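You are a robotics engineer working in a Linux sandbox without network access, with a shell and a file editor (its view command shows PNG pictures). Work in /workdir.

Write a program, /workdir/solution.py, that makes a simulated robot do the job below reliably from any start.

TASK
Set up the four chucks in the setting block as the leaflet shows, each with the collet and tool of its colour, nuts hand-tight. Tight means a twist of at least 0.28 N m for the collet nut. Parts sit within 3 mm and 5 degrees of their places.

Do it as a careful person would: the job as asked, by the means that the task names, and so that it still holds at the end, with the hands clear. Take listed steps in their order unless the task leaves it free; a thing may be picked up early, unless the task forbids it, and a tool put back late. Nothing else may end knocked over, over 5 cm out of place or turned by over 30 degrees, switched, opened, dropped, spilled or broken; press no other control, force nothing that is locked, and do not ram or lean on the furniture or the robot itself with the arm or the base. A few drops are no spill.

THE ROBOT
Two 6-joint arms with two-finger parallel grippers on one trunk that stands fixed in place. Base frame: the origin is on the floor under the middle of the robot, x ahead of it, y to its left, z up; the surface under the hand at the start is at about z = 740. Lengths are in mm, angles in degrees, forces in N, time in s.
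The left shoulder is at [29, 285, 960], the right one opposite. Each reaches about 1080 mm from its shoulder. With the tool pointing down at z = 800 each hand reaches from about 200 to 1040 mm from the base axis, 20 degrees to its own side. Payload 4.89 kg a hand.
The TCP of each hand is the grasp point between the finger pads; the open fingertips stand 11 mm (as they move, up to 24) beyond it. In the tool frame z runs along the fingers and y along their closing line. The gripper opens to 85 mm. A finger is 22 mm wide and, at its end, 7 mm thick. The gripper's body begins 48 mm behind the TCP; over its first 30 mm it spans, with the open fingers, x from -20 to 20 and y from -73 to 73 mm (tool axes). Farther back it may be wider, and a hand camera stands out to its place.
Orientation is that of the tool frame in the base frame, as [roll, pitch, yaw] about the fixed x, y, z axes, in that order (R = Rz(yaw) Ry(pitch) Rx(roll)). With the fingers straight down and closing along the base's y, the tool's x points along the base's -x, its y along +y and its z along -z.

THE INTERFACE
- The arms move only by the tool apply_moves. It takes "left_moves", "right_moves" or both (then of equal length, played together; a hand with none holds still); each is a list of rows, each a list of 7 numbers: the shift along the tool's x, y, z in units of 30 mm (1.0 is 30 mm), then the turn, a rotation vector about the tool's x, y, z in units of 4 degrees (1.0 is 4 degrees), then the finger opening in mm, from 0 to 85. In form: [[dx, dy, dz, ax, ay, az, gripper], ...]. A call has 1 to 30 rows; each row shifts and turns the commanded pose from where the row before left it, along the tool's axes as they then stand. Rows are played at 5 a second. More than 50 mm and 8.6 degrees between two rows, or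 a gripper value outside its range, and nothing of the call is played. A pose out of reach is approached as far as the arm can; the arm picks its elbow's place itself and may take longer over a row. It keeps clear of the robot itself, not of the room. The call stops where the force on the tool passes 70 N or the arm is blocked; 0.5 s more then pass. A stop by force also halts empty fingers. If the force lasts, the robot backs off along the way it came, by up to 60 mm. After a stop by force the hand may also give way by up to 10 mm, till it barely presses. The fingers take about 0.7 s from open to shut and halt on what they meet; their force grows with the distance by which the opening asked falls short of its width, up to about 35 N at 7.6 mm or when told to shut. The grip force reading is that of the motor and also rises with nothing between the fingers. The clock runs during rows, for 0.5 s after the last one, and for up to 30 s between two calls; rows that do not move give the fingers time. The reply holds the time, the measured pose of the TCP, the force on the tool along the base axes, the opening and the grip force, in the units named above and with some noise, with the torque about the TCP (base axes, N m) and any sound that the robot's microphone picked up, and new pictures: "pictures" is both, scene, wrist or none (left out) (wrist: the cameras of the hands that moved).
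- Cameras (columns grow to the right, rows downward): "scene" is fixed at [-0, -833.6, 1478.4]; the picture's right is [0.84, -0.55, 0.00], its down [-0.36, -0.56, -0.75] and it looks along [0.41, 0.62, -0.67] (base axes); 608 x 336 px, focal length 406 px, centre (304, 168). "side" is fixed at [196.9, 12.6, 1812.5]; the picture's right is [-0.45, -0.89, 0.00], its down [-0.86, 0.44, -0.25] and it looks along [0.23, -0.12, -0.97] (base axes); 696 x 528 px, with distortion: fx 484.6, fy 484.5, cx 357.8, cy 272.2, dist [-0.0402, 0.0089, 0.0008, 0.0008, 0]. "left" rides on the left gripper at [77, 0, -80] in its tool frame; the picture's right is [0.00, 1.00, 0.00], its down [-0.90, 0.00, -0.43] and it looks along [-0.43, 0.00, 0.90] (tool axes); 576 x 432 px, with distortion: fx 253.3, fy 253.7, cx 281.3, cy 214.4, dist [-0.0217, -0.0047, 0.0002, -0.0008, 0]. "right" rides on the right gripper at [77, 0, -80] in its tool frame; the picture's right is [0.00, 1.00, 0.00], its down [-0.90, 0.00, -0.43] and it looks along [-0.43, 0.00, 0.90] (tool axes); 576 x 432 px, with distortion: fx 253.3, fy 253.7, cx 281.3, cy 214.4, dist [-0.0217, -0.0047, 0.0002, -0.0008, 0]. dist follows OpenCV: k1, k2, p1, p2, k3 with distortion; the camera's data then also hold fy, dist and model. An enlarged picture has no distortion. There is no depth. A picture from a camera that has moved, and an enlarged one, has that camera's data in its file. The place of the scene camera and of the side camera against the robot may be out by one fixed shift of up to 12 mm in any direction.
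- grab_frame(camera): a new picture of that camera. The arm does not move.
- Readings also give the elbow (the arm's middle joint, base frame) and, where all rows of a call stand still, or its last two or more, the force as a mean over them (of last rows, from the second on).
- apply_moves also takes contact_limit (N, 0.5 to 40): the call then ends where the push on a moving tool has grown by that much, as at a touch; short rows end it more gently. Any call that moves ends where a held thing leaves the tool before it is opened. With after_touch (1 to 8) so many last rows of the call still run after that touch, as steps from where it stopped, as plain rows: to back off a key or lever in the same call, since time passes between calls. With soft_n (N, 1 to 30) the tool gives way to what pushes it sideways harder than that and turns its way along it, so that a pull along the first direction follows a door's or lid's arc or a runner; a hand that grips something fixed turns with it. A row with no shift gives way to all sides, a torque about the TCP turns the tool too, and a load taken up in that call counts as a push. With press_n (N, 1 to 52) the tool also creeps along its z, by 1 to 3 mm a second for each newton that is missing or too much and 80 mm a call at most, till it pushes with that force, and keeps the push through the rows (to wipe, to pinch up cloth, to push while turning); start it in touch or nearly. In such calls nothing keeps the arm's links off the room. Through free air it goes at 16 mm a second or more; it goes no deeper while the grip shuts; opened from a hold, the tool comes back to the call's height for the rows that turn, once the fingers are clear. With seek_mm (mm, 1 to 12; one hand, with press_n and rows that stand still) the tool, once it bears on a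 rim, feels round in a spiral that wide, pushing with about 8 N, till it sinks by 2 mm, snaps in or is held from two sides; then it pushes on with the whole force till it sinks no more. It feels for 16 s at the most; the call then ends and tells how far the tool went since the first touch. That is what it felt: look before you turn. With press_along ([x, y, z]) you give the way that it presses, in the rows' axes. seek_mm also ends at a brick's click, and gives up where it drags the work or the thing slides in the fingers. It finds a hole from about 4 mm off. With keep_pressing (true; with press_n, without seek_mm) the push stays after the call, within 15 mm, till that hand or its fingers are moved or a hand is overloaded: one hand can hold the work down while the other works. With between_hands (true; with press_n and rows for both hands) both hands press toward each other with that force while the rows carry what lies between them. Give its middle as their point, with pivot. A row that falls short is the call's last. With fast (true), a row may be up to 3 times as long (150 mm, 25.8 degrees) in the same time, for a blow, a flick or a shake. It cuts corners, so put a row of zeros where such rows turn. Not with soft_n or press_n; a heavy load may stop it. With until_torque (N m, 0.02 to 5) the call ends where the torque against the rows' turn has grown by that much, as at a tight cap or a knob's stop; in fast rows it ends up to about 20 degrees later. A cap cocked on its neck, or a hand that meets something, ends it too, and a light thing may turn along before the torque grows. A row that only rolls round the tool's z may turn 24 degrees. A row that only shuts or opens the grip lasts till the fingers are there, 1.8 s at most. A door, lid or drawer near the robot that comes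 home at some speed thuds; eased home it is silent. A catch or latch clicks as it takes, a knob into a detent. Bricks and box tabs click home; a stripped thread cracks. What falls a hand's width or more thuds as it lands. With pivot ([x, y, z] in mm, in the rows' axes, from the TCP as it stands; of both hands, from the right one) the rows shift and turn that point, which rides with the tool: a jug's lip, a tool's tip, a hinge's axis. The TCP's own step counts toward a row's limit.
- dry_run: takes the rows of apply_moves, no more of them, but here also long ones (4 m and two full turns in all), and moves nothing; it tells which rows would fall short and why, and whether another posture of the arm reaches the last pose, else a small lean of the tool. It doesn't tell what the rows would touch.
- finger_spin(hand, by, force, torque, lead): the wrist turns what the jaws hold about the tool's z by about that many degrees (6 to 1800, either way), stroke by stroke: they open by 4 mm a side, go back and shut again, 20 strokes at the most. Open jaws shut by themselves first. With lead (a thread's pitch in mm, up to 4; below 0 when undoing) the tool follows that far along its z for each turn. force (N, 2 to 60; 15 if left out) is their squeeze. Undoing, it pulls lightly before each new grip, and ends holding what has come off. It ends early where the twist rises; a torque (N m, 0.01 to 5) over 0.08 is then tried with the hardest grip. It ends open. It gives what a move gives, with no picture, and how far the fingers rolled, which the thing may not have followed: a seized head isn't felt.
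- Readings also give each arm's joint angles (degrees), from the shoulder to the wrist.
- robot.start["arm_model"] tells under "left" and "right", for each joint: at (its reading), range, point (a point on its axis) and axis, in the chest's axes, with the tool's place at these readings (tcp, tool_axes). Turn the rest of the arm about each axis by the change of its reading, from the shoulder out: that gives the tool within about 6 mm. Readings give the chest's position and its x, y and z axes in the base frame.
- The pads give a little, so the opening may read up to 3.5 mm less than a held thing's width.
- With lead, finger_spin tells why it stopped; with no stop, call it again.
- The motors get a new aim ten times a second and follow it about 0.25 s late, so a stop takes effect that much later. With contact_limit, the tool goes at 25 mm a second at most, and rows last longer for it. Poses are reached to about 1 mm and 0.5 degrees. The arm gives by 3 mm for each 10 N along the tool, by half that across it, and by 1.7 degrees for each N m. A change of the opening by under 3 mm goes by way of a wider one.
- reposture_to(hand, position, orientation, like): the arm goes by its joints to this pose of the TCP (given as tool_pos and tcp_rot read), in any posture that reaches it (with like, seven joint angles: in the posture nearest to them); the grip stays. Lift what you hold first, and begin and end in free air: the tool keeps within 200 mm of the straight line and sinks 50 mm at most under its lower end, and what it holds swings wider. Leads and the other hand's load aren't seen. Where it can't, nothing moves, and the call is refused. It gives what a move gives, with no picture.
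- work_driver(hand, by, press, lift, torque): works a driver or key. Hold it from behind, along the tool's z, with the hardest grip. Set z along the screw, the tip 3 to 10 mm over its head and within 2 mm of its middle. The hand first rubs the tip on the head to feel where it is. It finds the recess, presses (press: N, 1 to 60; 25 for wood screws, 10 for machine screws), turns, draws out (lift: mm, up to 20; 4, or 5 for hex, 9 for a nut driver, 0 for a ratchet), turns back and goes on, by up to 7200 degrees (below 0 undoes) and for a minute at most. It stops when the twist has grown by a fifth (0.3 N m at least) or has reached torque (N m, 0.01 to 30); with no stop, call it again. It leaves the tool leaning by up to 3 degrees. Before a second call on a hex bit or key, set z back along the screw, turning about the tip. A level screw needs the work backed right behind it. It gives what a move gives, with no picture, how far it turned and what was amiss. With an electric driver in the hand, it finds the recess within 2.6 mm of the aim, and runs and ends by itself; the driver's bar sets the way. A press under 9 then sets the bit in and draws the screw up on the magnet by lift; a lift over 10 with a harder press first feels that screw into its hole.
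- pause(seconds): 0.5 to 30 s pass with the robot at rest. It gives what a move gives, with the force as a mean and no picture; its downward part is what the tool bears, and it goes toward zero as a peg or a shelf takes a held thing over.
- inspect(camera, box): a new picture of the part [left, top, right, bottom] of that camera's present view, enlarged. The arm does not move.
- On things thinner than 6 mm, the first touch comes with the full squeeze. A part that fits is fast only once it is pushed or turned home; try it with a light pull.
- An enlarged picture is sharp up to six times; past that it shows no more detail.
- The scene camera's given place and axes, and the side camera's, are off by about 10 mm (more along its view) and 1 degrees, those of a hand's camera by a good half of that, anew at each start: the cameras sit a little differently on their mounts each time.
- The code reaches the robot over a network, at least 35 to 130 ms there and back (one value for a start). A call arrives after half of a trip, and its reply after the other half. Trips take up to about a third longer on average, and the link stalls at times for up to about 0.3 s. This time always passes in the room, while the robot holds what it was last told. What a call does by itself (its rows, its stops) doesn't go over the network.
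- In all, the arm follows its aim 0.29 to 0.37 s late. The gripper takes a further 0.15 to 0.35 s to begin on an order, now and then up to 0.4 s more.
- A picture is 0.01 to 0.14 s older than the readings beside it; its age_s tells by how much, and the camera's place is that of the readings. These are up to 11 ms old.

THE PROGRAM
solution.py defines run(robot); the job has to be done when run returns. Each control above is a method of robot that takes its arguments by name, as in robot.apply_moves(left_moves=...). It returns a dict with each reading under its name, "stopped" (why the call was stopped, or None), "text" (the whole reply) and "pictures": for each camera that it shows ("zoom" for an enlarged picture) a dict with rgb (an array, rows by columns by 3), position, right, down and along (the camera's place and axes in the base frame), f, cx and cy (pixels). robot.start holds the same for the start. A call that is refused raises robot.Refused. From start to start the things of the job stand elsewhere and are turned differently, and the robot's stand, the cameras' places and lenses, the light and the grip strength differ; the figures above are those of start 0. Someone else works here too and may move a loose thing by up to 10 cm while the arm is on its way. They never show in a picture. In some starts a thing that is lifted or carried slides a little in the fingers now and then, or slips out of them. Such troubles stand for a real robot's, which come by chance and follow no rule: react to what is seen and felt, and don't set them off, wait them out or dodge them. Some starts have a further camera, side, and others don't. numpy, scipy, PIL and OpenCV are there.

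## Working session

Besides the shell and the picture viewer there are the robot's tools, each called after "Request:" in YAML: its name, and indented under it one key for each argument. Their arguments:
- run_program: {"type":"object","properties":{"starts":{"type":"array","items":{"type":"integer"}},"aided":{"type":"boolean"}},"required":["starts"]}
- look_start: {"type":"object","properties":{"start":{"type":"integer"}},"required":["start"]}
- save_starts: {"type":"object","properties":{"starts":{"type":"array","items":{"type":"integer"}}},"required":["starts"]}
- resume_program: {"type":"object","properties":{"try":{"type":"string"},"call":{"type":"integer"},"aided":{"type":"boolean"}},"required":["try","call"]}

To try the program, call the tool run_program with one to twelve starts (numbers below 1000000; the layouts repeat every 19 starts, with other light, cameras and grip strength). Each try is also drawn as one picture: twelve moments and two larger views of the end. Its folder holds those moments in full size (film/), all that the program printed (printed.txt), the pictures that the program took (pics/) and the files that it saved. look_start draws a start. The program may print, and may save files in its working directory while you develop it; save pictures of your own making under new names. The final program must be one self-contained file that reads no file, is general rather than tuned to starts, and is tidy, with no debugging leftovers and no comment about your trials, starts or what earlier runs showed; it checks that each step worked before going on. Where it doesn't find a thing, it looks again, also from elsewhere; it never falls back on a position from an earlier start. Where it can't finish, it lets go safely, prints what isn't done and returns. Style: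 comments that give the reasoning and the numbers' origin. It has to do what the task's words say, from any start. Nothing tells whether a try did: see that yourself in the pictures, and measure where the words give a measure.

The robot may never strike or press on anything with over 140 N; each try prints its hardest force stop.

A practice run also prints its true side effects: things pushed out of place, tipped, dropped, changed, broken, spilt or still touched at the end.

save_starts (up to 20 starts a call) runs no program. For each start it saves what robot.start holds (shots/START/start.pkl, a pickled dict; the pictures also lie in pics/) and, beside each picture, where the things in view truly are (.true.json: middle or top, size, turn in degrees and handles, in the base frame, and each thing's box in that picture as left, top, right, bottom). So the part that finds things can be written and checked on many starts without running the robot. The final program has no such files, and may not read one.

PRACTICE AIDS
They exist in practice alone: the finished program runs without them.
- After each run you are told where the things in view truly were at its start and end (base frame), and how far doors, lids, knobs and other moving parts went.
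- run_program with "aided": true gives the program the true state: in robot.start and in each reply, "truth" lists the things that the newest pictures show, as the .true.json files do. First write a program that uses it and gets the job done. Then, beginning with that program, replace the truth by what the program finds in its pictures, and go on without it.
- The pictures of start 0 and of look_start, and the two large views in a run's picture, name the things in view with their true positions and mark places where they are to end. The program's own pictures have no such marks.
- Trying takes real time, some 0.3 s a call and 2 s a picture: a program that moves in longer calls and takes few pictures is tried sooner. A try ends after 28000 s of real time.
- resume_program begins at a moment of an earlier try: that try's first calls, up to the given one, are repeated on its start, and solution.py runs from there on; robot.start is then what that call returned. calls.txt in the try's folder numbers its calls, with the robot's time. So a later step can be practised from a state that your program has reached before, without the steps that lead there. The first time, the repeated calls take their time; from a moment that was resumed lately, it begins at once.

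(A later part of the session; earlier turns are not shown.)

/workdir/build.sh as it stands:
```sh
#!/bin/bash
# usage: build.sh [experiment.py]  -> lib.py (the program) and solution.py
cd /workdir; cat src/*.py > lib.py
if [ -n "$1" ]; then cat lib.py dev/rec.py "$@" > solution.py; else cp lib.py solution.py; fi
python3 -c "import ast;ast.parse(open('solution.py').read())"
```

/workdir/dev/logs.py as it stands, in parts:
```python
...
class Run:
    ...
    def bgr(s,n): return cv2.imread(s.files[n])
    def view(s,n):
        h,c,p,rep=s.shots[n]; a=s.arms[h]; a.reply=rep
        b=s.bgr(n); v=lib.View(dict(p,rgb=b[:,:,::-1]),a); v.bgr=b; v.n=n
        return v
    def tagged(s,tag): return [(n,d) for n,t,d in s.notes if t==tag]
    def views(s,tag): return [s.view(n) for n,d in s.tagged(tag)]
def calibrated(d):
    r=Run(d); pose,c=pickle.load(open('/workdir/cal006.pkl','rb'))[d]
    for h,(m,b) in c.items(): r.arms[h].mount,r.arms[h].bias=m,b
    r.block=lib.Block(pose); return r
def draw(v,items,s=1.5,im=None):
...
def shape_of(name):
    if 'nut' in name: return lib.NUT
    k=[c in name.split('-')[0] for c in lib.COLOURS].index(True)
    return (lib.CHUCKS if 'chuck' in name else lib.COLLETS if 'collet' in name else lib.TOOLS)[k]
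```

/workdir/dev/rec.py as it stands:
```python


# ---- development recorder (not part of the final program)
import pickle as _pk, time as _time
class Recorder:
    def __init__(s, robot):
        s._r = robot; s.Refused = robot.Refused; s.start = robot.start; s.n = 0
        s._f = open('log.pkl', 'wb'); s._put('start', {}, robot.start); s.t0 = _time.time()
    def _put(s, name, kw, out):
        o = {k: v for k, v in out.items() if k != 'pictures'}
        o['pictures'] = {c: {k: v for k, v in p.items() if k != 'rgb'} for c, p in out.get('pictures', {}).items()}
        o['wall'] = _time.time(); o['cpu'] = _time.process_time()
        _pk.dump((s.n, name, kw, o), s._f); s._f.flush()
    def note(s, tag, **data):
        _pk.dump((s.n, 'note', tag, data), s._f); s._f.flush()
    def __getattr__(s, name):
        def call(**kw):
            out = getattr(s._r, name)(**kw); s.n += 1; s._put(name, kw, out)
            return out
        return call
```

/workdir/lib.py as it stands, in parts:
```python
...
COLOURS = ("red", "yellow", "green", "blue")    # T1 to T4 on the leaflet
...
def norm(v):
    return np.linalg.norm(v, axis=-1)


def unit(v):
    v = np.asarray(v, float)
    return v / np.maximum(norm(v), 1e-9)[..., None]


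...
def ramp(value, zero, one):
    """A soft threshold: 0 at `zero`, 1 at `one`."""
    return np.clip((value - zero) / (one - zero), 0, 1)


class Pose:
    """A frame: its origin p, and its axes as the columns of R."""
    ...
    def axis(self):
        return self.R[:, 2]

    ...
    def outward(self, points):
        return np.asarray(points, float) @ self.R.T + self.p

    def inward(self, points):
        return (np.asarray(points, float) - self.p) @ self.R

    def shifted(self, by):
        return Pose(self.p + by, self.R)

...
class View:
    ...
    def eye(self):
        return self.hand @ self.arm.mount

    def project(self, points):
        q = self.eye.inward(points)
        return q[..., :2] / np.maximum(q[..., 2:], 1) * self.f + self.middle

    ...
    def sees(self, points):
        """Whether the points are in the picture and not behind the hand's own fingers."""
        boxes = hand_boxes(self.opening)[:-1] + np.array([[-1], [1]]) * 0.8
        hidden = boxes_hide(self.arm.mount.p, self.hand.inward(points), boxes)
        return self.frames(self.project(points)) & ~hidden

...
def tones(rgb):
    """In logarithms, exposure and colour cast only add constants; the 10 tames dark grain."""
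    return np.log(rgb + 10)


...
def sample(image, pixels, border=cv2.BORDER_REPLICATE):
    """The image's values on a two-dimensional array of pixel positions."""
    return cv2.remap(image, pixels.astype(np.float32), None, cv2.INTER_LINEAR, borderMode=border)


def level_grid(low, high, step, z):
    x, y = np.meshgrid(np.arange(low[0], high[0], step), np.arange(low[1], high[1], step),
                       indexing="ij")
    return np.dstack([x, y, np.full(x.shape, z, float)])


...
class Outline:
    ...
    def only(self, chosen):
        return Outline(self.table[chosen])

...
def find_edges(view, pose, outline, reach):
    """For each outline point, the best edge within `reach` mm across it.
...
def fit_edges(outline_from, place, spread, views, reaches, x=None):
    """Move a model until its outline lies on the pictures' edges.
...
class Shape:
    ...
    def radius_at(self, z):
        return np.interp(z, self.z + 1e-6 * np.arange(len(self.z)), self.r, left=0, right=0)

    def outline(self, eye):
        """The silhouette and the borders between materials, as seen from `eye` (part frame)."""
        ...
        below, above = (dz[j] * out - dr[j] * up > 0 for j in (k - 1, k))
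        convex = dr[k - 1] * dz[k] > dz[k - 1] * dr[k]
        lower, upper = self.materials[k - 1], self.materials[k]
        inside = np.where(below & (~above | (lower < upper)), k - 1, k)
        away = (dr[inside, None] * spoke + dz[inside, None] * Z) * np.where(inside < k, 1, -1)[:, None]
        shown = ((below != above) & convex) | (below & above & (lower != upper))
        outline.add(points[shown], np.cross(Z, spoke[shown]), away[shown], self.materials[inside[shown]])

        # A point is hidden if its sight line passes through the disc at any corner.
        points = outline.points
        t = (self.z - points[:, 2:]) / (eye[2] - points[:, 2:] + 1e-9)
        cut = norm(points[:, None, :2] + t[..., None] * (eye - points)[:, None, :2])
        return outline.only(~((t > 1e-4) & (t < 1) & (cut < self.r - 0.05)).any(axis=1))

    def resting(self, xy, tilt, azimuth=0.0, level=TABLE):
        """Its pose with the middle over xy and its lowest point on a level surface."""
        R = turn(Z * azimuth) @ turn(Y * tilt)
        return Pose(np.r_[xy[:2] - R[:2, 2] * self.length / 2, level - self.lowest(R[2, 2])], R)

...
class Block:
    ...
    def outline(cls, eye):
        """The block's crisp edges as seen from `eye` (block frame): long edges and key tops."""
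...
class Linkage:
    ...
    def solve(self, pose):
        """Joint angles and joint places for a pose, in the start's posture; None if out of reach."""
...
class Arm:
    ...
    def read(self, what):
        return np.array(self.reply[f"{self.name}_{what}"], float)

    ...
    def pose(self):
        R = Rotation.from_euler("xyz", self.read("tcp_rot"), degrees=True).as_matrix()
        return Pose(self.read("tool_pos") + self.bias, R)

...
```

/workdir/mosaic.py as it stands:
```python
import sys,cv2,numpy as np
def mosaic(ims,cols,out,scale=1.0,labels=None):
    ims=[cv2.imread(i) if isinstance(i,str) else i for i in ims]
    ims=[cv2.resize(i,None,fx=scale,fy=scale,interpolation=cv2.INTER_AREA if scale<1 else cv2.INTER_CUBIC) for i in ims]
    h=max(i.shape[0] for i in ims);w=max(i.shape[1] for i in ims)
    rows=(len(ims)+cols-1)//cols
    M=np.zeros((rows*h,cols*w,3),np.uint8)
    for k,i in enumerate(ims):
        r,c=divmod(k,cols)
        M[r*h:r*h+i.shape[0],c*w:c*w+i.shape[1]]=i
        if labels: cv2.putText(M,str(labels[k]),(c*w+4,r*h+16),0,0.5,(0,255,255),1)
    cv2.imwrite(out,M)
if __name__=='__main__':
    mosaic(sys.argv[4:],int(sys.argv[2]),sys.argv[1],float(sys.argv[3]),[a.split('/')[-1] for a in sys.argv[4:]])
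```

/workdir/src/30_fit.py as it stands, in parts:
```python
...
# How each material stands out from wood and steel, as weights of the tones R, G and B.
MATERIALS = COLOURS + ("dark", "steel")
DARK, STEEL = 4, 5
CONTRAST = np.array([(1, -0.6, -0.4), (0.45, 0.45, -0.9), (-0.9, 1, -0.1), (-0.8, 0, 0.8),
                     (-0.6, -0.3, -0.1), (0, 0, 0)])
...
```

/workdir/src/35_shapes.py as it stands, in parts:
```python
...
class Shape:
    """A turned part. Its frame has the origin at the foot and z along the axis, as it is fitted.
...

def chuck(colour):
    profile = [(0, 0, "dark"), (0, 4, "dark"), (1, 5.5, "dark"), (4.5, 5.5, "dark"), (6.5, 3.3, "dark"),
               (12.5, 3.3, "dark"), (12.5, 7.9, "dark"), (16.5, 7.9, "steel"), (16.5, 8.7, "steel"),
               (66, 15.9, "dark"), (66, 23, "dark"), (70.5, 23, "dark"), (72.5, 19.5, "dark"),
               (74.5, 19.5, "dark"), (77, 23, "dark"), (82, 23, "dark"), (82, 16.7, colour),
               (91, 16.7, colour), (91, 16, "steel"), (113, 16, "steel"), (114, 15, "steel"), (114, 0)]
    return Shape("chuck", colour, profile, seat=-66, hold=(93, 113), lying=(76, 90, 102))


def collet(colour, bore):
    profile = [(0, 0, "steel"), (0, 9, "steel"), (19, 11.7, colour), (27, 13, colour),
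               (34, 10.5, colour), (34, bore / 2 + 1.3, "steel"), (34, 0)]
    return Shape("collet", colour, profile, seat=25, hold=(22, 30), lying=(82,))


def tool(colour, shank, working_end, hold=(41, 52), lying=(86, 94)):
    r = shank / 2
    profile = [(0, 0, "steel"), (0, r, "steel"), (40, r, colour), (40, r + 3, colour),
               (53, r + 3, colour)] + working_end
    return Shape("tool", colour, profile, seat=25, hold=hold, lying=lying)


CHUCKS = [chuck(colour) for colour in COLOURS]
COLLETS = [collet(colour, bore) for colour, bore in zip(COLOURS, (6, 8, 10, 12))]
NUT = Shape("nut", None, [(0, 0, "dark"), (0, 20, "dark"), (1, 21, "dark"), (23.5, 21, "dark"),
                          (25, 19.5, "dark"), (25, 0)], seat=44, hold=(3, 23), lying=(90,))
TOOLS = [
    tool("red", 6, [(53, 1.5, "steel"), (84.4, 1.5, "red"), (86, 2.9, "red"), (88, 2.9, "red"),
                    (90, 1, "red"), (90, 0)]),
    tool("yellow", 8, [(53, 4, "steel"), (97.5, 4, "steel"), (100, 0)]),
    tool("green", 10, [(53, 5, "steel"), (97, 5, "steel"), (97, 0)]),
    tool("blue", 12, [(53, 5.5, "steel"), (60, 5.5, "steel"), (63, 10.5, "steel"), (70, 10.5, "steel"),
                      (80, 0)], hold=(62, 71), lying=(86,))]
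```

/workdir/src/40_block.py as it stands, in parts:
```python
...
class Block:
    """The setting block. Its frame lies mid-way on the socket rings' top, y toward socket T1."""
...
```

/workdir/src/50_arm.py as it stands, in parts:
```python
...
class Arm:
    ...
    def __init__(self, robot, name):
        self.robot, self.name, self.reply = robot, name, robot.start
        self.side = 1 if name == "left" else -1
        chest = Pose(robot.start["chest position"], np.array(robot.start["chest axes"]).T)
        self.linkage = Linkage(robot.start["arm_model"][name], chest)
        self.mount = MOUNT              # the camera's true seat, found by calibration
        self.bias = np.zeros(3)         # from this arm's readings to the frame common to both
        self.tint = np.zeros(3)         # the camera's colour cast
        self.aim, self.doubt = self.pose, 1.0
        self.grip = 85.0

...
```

View /workdir/v/a.png

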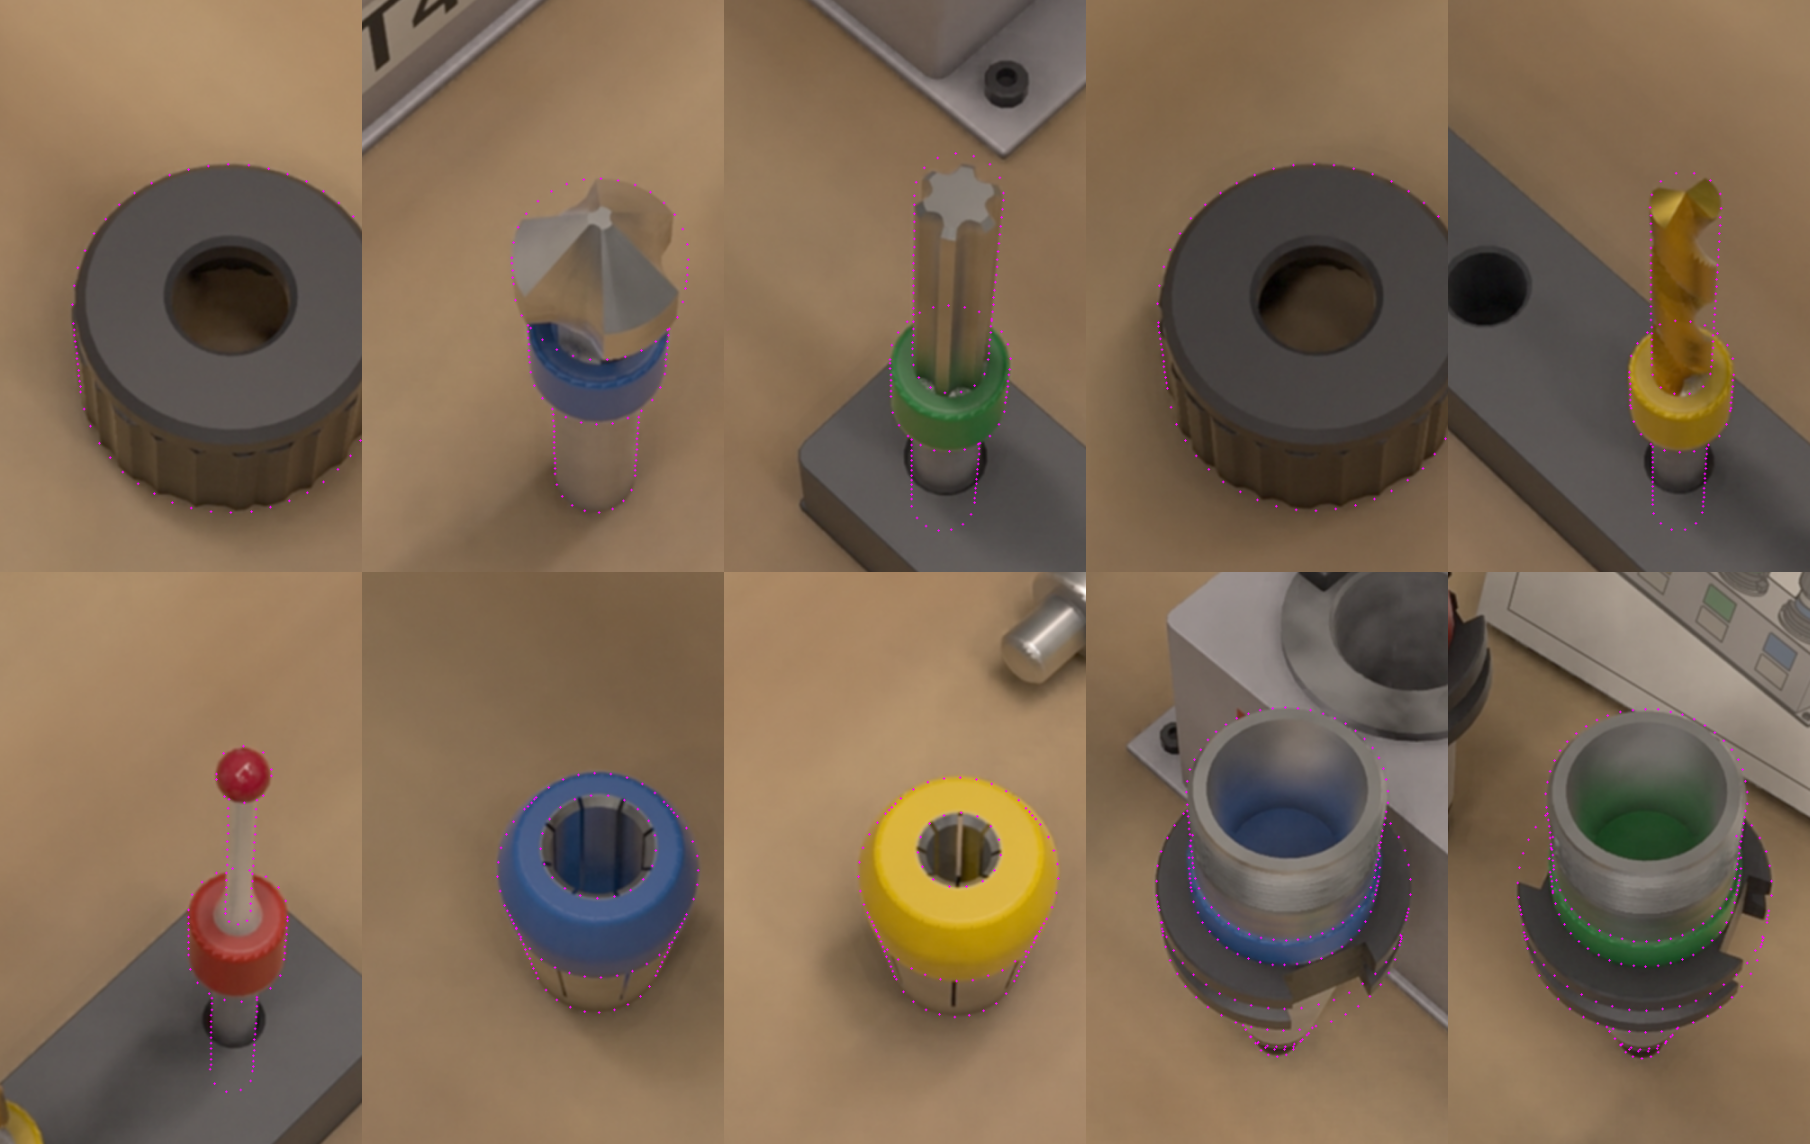

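```bash
cd /workdir && python3 - <<'EOF'
s=open('src/35_shapes.py').read()
a=s.index("        # A point is hidden if"); b=s.index("    def resting")
s=s[:a]+'''        # A sight line is tested at the height of each corner and where it comes nearest the axis.
        points = outline.points
        sight = eye - points + 1e-9
        nearest = -(points * sight)[:, :2].sum(axis=1) / norm(sight[:, :2]) ** 2
        t = np.c_[(self.z - points[:, 2:]) / sight[:, 2:], nearest]
        cut = points[:, None] + t[..., None] * sight[:, None]
        solid = np.c_[np.tile(self.r, (len(t), 1)), self.radius_at(cut[:, -1, 2])]
        return outline.only(~((t > 1e-4) & (t < 1) & (norm(cut[..., :2]) < solid - 0.1)).any(axis=1))

'''+s[b:]
open('src/35_shapes.py','w').write(s)
EOF
./build.sh; cat > dev/t_prof.py <<'EOF'
import sys;sys.path.insert(0,'dev')
from logs import *
from lib import *
from collections import defaultdict
G=defaultdict(list);E=defaultdict(list)
for d in sorted(glob.glob('runs/006*')):
  r=calibrated(d);N=r.tagged('part')
  for i in range(0,len(N)):
    t=N[i][1]['truth']
    if (i and N[i-1][1]['truth']==t) or t['tilt']>0 or t['foot_top_z'][0] not in(740,743): continue
    V=[r.view(n) for n,dd in N if dd['truth']==t]; sh=shape_of(t['name']); c=np.array(t['centre'])
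    p0=Pose([c[0],c[1],t['foot_top_z'][0]])
    p,q=fit_edges(sh.outline,lambda x:p0.shifted(x),[3,3,3],V,(3,2,1,1)); key=sh.name if sh.kind=='tool' else sh.kind
    E[key].append(np.r_[p.p-p0.p,q])
    p,q=fit_edges(sh.outline,lambda x:p0.shifted(x),[3,3,.01],V,(3,2,1,1))
    for v in V:
        e=find_edges(v,p,sh.outline(p.inward(v.eye.p)),1.3)
        if not e: continue
        P,pix,ac,w=e[:4]; f=lambda P:((v.project(p.outward(P))-pix)*ac).sum(1)
        m=f(P); jr=(f(P+.01*unit(P*[1,1,0]))-m)/.01; jz=(f(P+.01*Z)-m)/.01
        for a in zip(P,m,jr,jz,w):
            z,rr=a[0][2],norm(a[0][:2]); rim=(np.hypot(sh.z-z,sh.r-rr)<1e-3).any()
            if rim: k=('rim',round(z,1),round(rr,1))
            else: j=np.searchsorted(sh.z,z); k=('flank',sh.z[j-1],int(2*(z-sh.z[j-1])/(sh.z[j]-sh.z[j-1])) if sh.kind=='collet' else 0)
            if a[4]>.2: G[(key,)+k].append(a[1:])
for k in E: print(k,np.mean(E[k],0),np.std(E[k],0),'minq',np.min(E[k],0)[3])
if len(sys.argv)>1:
 for k in sorted(G):
  A=np.array(G[k])
  if len(A)<25: continue
  J=A[:,1:3]*([1,1] if k[1]=='rim' else [1,0]);x=np.zeros(2)
  for _ in range(10):
    w=1/(1+((A[:,0]+J@x)/.7)**2);x=-np.linalg.solve(J.T@(J*w[:,None])+20*np.eye(2),J.T@(w*A[:,0]))
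  print(*k,len(A),'dr,dz',x)
EOF
python3 dev/t_prof.py 1
```

```text
chuck [-0.1   0.07 -0.24  0.79] [0.36 0.27 0.35 0.03] minq 0.6950354609929078
nut [ 0.05  0.1  -0.81  0.89] [0.38 0.34 0.27 0.07] minq 0.4930555555555556
collet [0.03 0.1  0.28 0.99] [0.34 0.36 0.32 0.01] minq 0.9694656488549618
blue tool [-0.07 -0.01  1.17  0.94] [0.3  0.47 0.31 0.03] minq 0.8780487804878049
green tool [-0.07 -0.05  0.29  0.9 ] [0.13 0.2  0.37 0.03] minq 0.8395061728395061
yellow tool [-0.15 -0.06  0.6   0.92] [0.14 0.15 0.25 0.01] minq 0.9054054054054054
red tool [-0.11 -0.08  0.06  0.87] [0.19 0.2  0.25 0.01] minq 0.8426966292134831
blue tool flank 0.0 0 243 dr,dz [-0.01 -0.  ]
blue tool flank 40.0 0 287 dr,dz [-0.06 -0.  ]
blue tool flank 63.0 0 126 dr,dz [-0.06 -0.  ]
blue tool rim 0.0 6.0 119 dr,dz [-0.02 -0.03]
blue tool rim 40.0 9.0 309 dr,dz [-0.19  0.79]
blue tool rim 63.0 10.5 298 dr,dz [-0.1   0.09]
blue tool rim 70.0 10.5 194 dr,dz [0.08 0.54]
chuck flank 16.5 0 244 dr,dz [-0.31 -0.  ]
chuck flank 66.0 0 353 dr,dz [ 0.04 -0.  ]
chuck flank 77.0 0 388 dr,dz [-0.01 -0.  ]
chuck flank 82.0 0 697 dr,dz [ 0.18 -0.  ]
chuck flank 91.0 0 1502 dr,dz [-0.12 -0.  ]
chuck rim 1.0 5.5 445 dr,dz [-0.09  0.35]
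chuck rim 12.5 7.9 387 dr,dz [ 0.64 -0.63]
chuck rim 16.5 8.7 587 dr,dz [-0.36  0.47]
chuck rim 66.0 23.0 1150 dr,dz [-0.1   0.06]
chuck rim 70.5 23.0 90 dr,dz [-0.02 -0.  ]
chuck rim 77.0 23.0 895 dr,dz [ 0.06 -0.02]
chuck rim 82.0 16.7 1499 dr,dz [0.09 0.2 ]
chuck rim 82.0 23.0 702 dr,dz [ 0.   -0.44]
chuck rim 91.0 16.0 1507 dr,dz [-0.15 -0.18]
chuck rim 91.0 16.7 305 dr,dz [ 0.17 -0.01]
chuck rim 113.0 16.0 1801 dr,dz [-0.29 -0.28]
collet flank 0.0 0 787 dr,dz [-0.01 -0.  ]
collet flank 0.0 1 855 dr,dz [ 0.11 -0.  ]
collet flank 19.0 0 368 dr,dz [ 0.14 -0.  ]
collet flank 19.0 1 552 dr,dz [ 0.06 -0.  ]
collet flank 27.0 0 356 dr,dz [ 0.13 -0.  ]
collet flank 27.0 1 356 dr,dz [ 0.27 -0.  ]
collet rim 0.0 9.0 542 dr,dz [-0.22 -0.23]
collet rim 19.0 11.7 1135 dr,dz [0.29 0.55]
collet rim 27.0 13.0 1354 dr,dz [0.02 0.74]
collet rim 34.0 4.3 287 dr,dz [-0.1   0.06]
collet rim 34.0 5.3 360 dr,dz [-0.02  0.11]
collet rim 34.0 6.3 357 dr,dz [-0.08  0.18]
collet rim 34.0 7.3 501 dr,dz [-0.08  0.17]
collet rim 34.0 10.5 779 dr,dz [ 0.3  -0.28]
green tool flank 0.0 0 446 dr,dz [ 0.04 -0.  ]
green tool flank 40.0 0 331 dr,dz [-0.07 -0.  ]
green tool flank 53.0 0 1024 dr,dz [-0.02 -0.  ]
green tool rim 40.0 8.0 262 dr,dz [-0.28  0.9 ]
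green tool rim 53.0 5.0 152 dr,dz [-0.08 -0.2 ]
green tool rim 53.0 8.0 183 dr,dz [-0.08 -0.54]
green tool rim 97.0 5.0 118 dr,dz [-0.81 -0.29]
nut flank 1.0 0 2191 dr,dz [-0.09 -0.  ]
nut rim 1.0 21.0 1956 dr,dz [-0.09  0.39]
nut rim 23.5 21.0 2537 dr,dz [-0.44  0.11]
red tool flank 0.0 0 404 dr,dz [ 0.01 -0.  ]
red tool flank 40.0 0 336 dr,dz [ 0.01 -0.  ]
red tool flank 53.0 0 637 dr,dz [-0.02 -0.  ]
red tool flank 86.0 0 48 dr,dz [-0.08 -0.  ]
red tool rim 40.0 6.0 213 dr,dz [-0.14  1.17]
red tool rim 53.0 1.5 44 dr,dz [ 1.15 -0.41]
red tool rim 53.0 6.0 183 dr,dz [-0.08 -0.41]
red tool rim 86.0 2.9 83 dr,dz [-0.13  0.21]
red tool rim 88.0 2.9 109 dr,dz [-0.13 -0.12]
yellow tool flank 0.0 0 430 dr,dz [ 0.04 -0.  ]
yellow tool flank 40.0 0 336 dr,dz [ 0.03 -0.  ]
yellow tool flank 53.0 0 916 dr,dz [-0.08 -0.  ]
yellow tool rim 40.0 7.0 245 dr,dz [-0.09  1.06]
yellow tool rim 53.0 4.0 75 dr,dz [-0.07 -0.05]
yellow tool rim 53.0 7.0 163 dr,dz [-0.07 -0.29]
yellow tool rim 97.5 4.0 98 dr,dz [-0.    0.42]
```

```bash
cd /workdir && python3 - <<'EOF'
s=open('src/35_shapes.py').read()
a=s.index("def chuck(colour)")
s=s[:a]+'''def chuck(colour):
    profile = [(0, 0, "dark"), (0, 4, "dark"), (1.2, 5.5, "dark"), (4.5, 5.5, "dark"), (6.5, 3.3, "dark"),
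               (12.2, 3.3, "dark"), (12.2, 8.2, "dark"), (16.8, 8.2, "steel"), (66, 15.9, "dark"),
               (66, 23, "dark"), (70.5, 23, "dark"), (72.5, 19.5, "dark"), (74.5, 19.5, "dark"),
               (77, 23, "dark"), (81.6, 23, "dark"), (82, 16.85, colour), (91, 16.85, colour),
               (91, 15.85, "steel"), (112.8, 15.85, "steel"), (114, 15, "steel"), (114, 0)]
    return Shape("chuck", colour, profile, seat=-66, hold=(93, 113), lying=(76, 90, 102))


def collet(colour, bore):
    profile = [(0, 0, "steel"), (0, 8.9, "steel"), (19.5, 11.95, colour), (27.7, 13.05, colour),
               (34, 10.7, colour), (34, bore / 2 + 1.2, "steel"), (34, 0)]
    return Shape("collet", colour, profile, seat=25, hold=(23, 31), lying=(82,))


def tool(colour, shank, working_end, hold=(42, 52), lying=(86, 94)):
    r = shank / 2
    profile = [(0, 0, "steel"), (0, r, "steel"), (41, r, colour), (41, r + 3, colour),
               (52.6, r + 3, colour)] + working_end
    return Shape("tool", colour, profile, seat=25, hold=hold, lying=lying)


CHUCKS = [chuck(colour) for colour in COLOURS]
COLLETS = [collet(colour, bore) for colour, bore in zip(COLOURS, (6, 8, 10, 12))]
NUT = Shape("nut", None, [(0, 0, "dark"), (0, 19.8, "dark"), (1.3, 20.9, "dark"), (23, 20.9, "dark"),
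                          (25, 19.3, "dark"), (25, 0)], seat=44, hold=(3, 23), lying=(90,))
TOOLS = [
    tool("red", 6, [(53, 2.7, "steel"), (56, 1.5, "steel"), (84.4, 1.5, "red"), (86, 2.8, "red"),
                    (88, 2.8, "red"), (90, 1, "red"), (90, 0)]),
    tool("yellow", 8, [(53, 4, "steel"), (97.8, 4, "steel"), (100, 0)]),
    tool("green", 10, [(53, 5, "steel"), (96, 5, "steel"), (97, 4, "steel"), (97, 0)]),
    tool("blue", 12, [(53, 5.5, "steel"), (60, 5.5, "steel"), (63, 10.5, "steel"), (70.5, 10.5, "steel"),
                      (80, 0)], hold=(62, 71), lying=(86,))]
'''
open('src/35_shapes.py','w').write(s)
EOF
./build.sh; python3 dev/t_prof.py; python3 - <<'EOF'
import sys;sys.path.insert(0,'dev')
from logs import *
from mosaic import mosaic
ims=[]
for s,ks in((2,(0,5,8,11)),(17,(1,4,9,11)),(3,(0,2,8,10))):
    r=calibrated(f'runs/006_start{s}');V=r.views('survey')
    ims+=[V[k].bgr[::-1,::-1] for k in ks]
mosaic(ims,4,'v/a.png',0.85)
EOF
```

```text
chuck [-0.11  0.07 -0.09  0.78] [0.36 0.27 0.32 0.03] minq 0.6918032786885245
nut [-0.03  0.08 -0.21  0.94] [0.39 0.33 0.27 0.07] minq 0.5142857142857142
collet [0.05 0.11 0.08 0.99] [0.34 0.36 0.32 0.01] minq 0.958041958041958
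blue tool [-0.07 -0.03  0.65  0.96] [0.3  0.46 0.33 0.03] minq 0.9019607843137255
green tool [-0.07 -0.05  0.08  0.94] [0.13 0.2  0.36 0.03] minq 0.8846153846153846
yellow tool [-0.16 -0.06  0.24  0.91] [0.14 0.15 0.25 0.  ] minq 0.9142857142857143
red tool [-0.12 -0.08  0.11  1.  ] [0.19 0.19 0.27 0.  ] minq 0.9891304347826086
```

View /workdir/v/a.png

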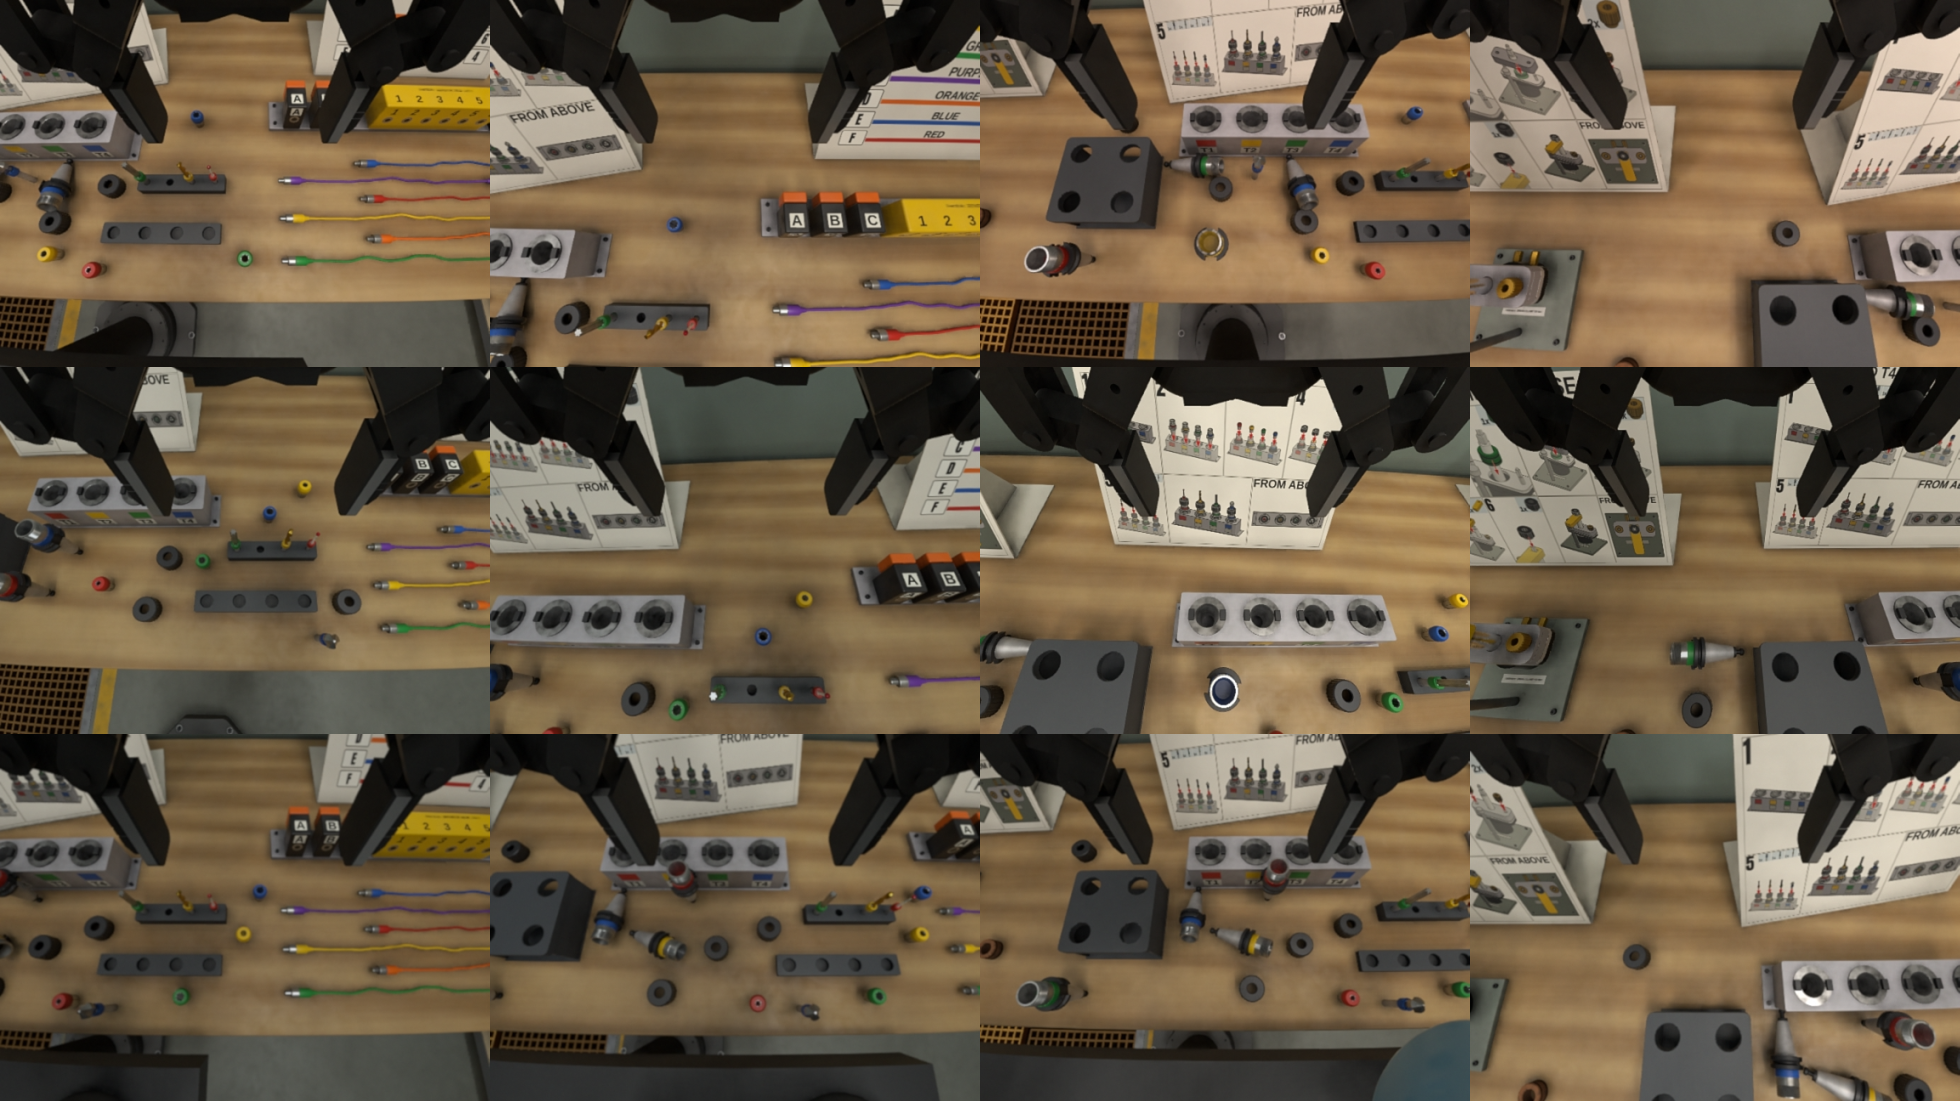

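```bash
cd /workdir && cat > dev/t_col.py <<'EOF'
import sys;sys.path.insert(0,'dev')
from logs import *
from lib import *
im=np.full((700,1400,3),255,'u1')
def put(t,col):
    u,v,l=t[:,0]-t[:,1],t[:,2]-t[:,1],t.mean(1)
    for a,b,c in zip(u,v,l):
        cv2.circle(im,(int(300+a*250),int(350-b*250)),1,col,-1); cv2.circle(im,(int(1100+c*250),int(350-b*250)),1,col,-1)
rng=np.random.default_rng(0);W=[];P=[]
for d in sorted(glob.glob('runs/006*')):
  r=calibrated(d);T={str(dd['truth']['centre']):dd['truth'] for n,dd in r.tagged('part')}.values()
  for v in r.views('survey'):
    t=tones(v.rgb); G=r.block.pose.p+np.c_[rng.uniform(-270,60,1500),rng.uniform(-450,450,1500),np.full(1500,-72)];G=G[v.sees(G)]
    s=sample(t,v.project(G)[None])[0];w=np.median(s,0);W.append(w)
    def at(Q,col):
        Q=np.array(Q,float);Q=Q[v.sees(Q)]
        if len(Q): P.append((sample(t,v.project(Q)[None])[0]-w,col))
    put(s[:60]-w,(120,170,210))
    for x in T:
        if x['tilt']: continue
        sh=shape_of(x['name']);c=np.r_[x['centre'][:2],x['foot_top_z'][0]];e=unit((v.eye.p-c)*[1,1,0]);far=norm((v.eye.p-c)[:2])
        if far>280: continue
        col={'red':(0,0,255),'yellow':(0,220,220),'green':(0,180,0),'blue':(255,0,0),None:(0,0,0)}[sh.colour]
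        if sh.kind=='nut': at([c+e*14+Z*25],col); at([c+e*21+Z*12],(90,90,90)) if far>150 else 0
        if sh.kind=='collet': at([c+e*10.5+Z*34],col)
        if sh.kind=='chuck' and far>130: at([c+e*17+Z*86.5],tuple(k*.6 for k in col)); at([c+e*16+Z*102],(255,120,255))
        if sh.kind=='tool' and far>130: at([c+e*sh.radius_at(47)+Z*48],tuple(k*.6+100 for k in col))
for p in P: put(*p)
for k in np.arange(-1,1.1,.25):
    cv2.line(im,(0,int(350-k*250)),(1400,int(350-k*250)),(200,200,200) if k else 0)
    for o in(300,1100): cv2.line(im,(int(o+k*250),0),(int(o+k*250),700),(200,200,200) if k else 0)
cv2.imwrite('v/a.png',im);W=np.array(W);print(np.c_[W[:,0]-W[:,1],W[:,2]-W[:,1],W[:,1]].reshape(24,6,3).mean(1).T)
EOF
python3 dev/t_col.py
```

```text
[[ 0.16  0.15  0.2   0.23  0.2   0.15  0.22  0.23  0.27  0.25  0.21  0.21  0.23  0.18  0.17  0.19  0.17  0.16  0.21  0.25  0.17  0.18  0.2   0.15]
 [-0.22 -0.17 -0.31 -0.3  -0.3  -0.22 -0.33 -0.25 -0.32 -0.3  -0.27 -0.22 -0.28 -0.18 -0.29 -0.27 -0.25 -0.2  -0.3  -0.26 -0.29 -0.24 -0.27 -0.22]
 [ 4.96  4.91  4.83  4.69  4.96  4.92  5.    4.74  4.76  4.87  4.76  4.57  4.76  4.93  4.64  4.77  4.79  4.8   4.75  4.7   4.62  4.66  4.76  4.92]]
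```

View /workdir/v/a.png

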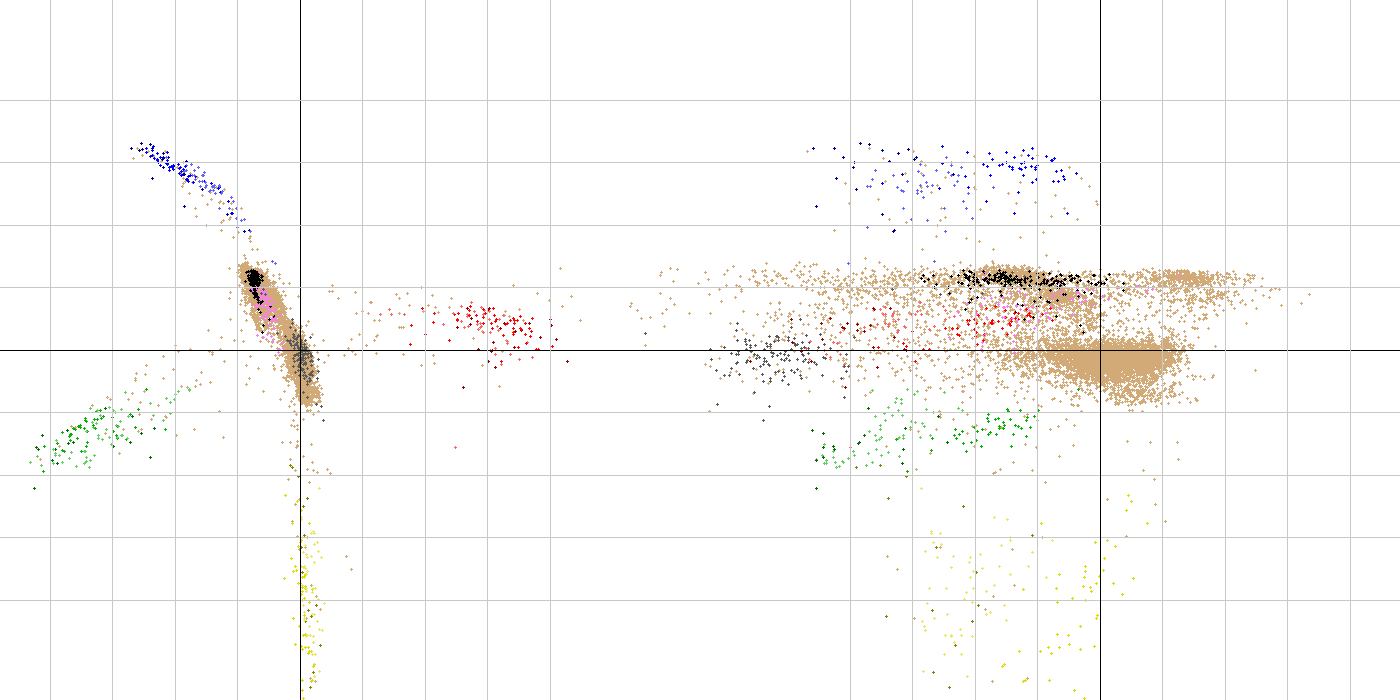

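```bash
cd /workdir && cat > src/25_colour.py <<'EOF'


# ---------------------------------------------------------------- telling materials apart

MATERIALS = COLOURS + ("dark", "steel")
DARK, STEEL = 4, 5


def hues(tone):
    return tone[..., ::2] - tone[..., 1:2]


def wood_hue(views, points):
    """The commonest hue at these points of the bench: the wood, as this camera shows it."""
    found = np.vstack([hues(tones(sample(view.rgb, view.project(points)[None])[0]))[view.sees(points)]
                       for view in views])
    hue = np.median(found, axis=0)
    for _ in range(5):
        hue = np.average(found, axis=0, weights=np.exp(-(norm(found - hue) / 0.12) ** 2))
    return hue


def materials(view):
    """How much each pixel looks like each material, from 0 to 1.

    Against the wood, grey lies at hue (-0.19, 0.32) and the four paints beyond the limits below.
    Steel mirrors its surroundings, so all that can be said of it is that it is not plain wood.
    """
    tone = tones(view.rgb)
    u, v = np.moveaxis(hues(tone) - view.arm.wood.astype(np.float32), 2, 0)
    woody = (np.hypot(u, v) < 0.08) & (view.rgb[..., 0] > 50)
    shade = float(np.median(tone[woody, 0]) if woody.mean() > 0.03 else np.log(150)) - tone[..., 0]
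    red = ramp(u, 0.15, 0.4) * ramp(abs(v - 0.12), 0.45, 0.3)
    yellow = ramp(v, -0.22, -0.45) * ramp(abs(u), 0.3, 0.15)
    green = ramp(-u - 0.6 * v, 0.12, 0.35) * ramp(u, -0.15, -0.3) * ramp(v, 0.4, 0.25)
    blue = ramp(v - u / 2, 0.48, 0.66) * ramp(u, -0.1, -0.2)
    bare = 1 - np.maximum.reduce([red, yellow, green, blue])
    wood = ramp(v, 0.23, 0.13) * ramp(shade, 0.8, 0.5) * bare
    dark = ramp(shade + np.clip(v, 0, 0.3), 0.3, 0.6) * (1 - wood) * bare
    return np.dstack([red, yellow, green, blue, dark, 1 - wood])
EOF
python3 - <<'EOF'
s=open('src/30_fit.py').read()
s=s.replace('''MATERIALS = COLOURS + ("dark", "steel")
DARK, STEEL = 4, 5
''','');open('src/30_fit.py','w').write(s)
s=open('src/50_arm.py').read()
s=s.replace("self.tint = np.zeros(3)         # the camera's colour cast","self.wood = np.zeros(2)         # the bench's hue in this camera");open('src/50_arm.py','w').write(s)
s=open('dev/logs.py').read()
s=s.replace("    r.block=lib.Block(pose); return r","""    r.block=lib.Block(pose); r.sv=r.views('survey')
    G=lib.level_grid(pose.p-[260,450,0],pose.p+[0,450,0],15,740).reshape(-1,3)
    for a in r.arms.values(): a.wood=lib.wood_hue([v for v in r.sv if v.arm is a],G)
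    r.truth=list({str(dd['truth']['centre']):dd['truth'] for n,dd in r.tagged('part')}.values())
    return r
def matim(v):
    m=lib.materials(v)
    return np.clip(m[...,:5]@np.array([(-200,-200,55),(-200,55,55),(-200,30,-200),(55,-200,-200),(-200,-200,-200.)])+m[...,5:]*200+(1-m[...,5:])*[90,130,160],0,255).astype('u1')""")
open('dev/logs.py','w').write(s)
EOF
./build.sh; python3 - <<'EOF'
import sys;sys.path.insert(0,'dev')
from logs import *
from mosaic import mosaic
ims=[]
for s,ks in((2,(0,8,11)),(17,(1,9,11)),(3,(0,2,10))):
    r=calibrated(f'runs/006_start{s}')
    ims+=[matim(r.sv[k])[::-1,::-1][100:] for k in ks]
mosaic(ims,3,'v/a.png',1)
EOF
```

```text
(no output)
```

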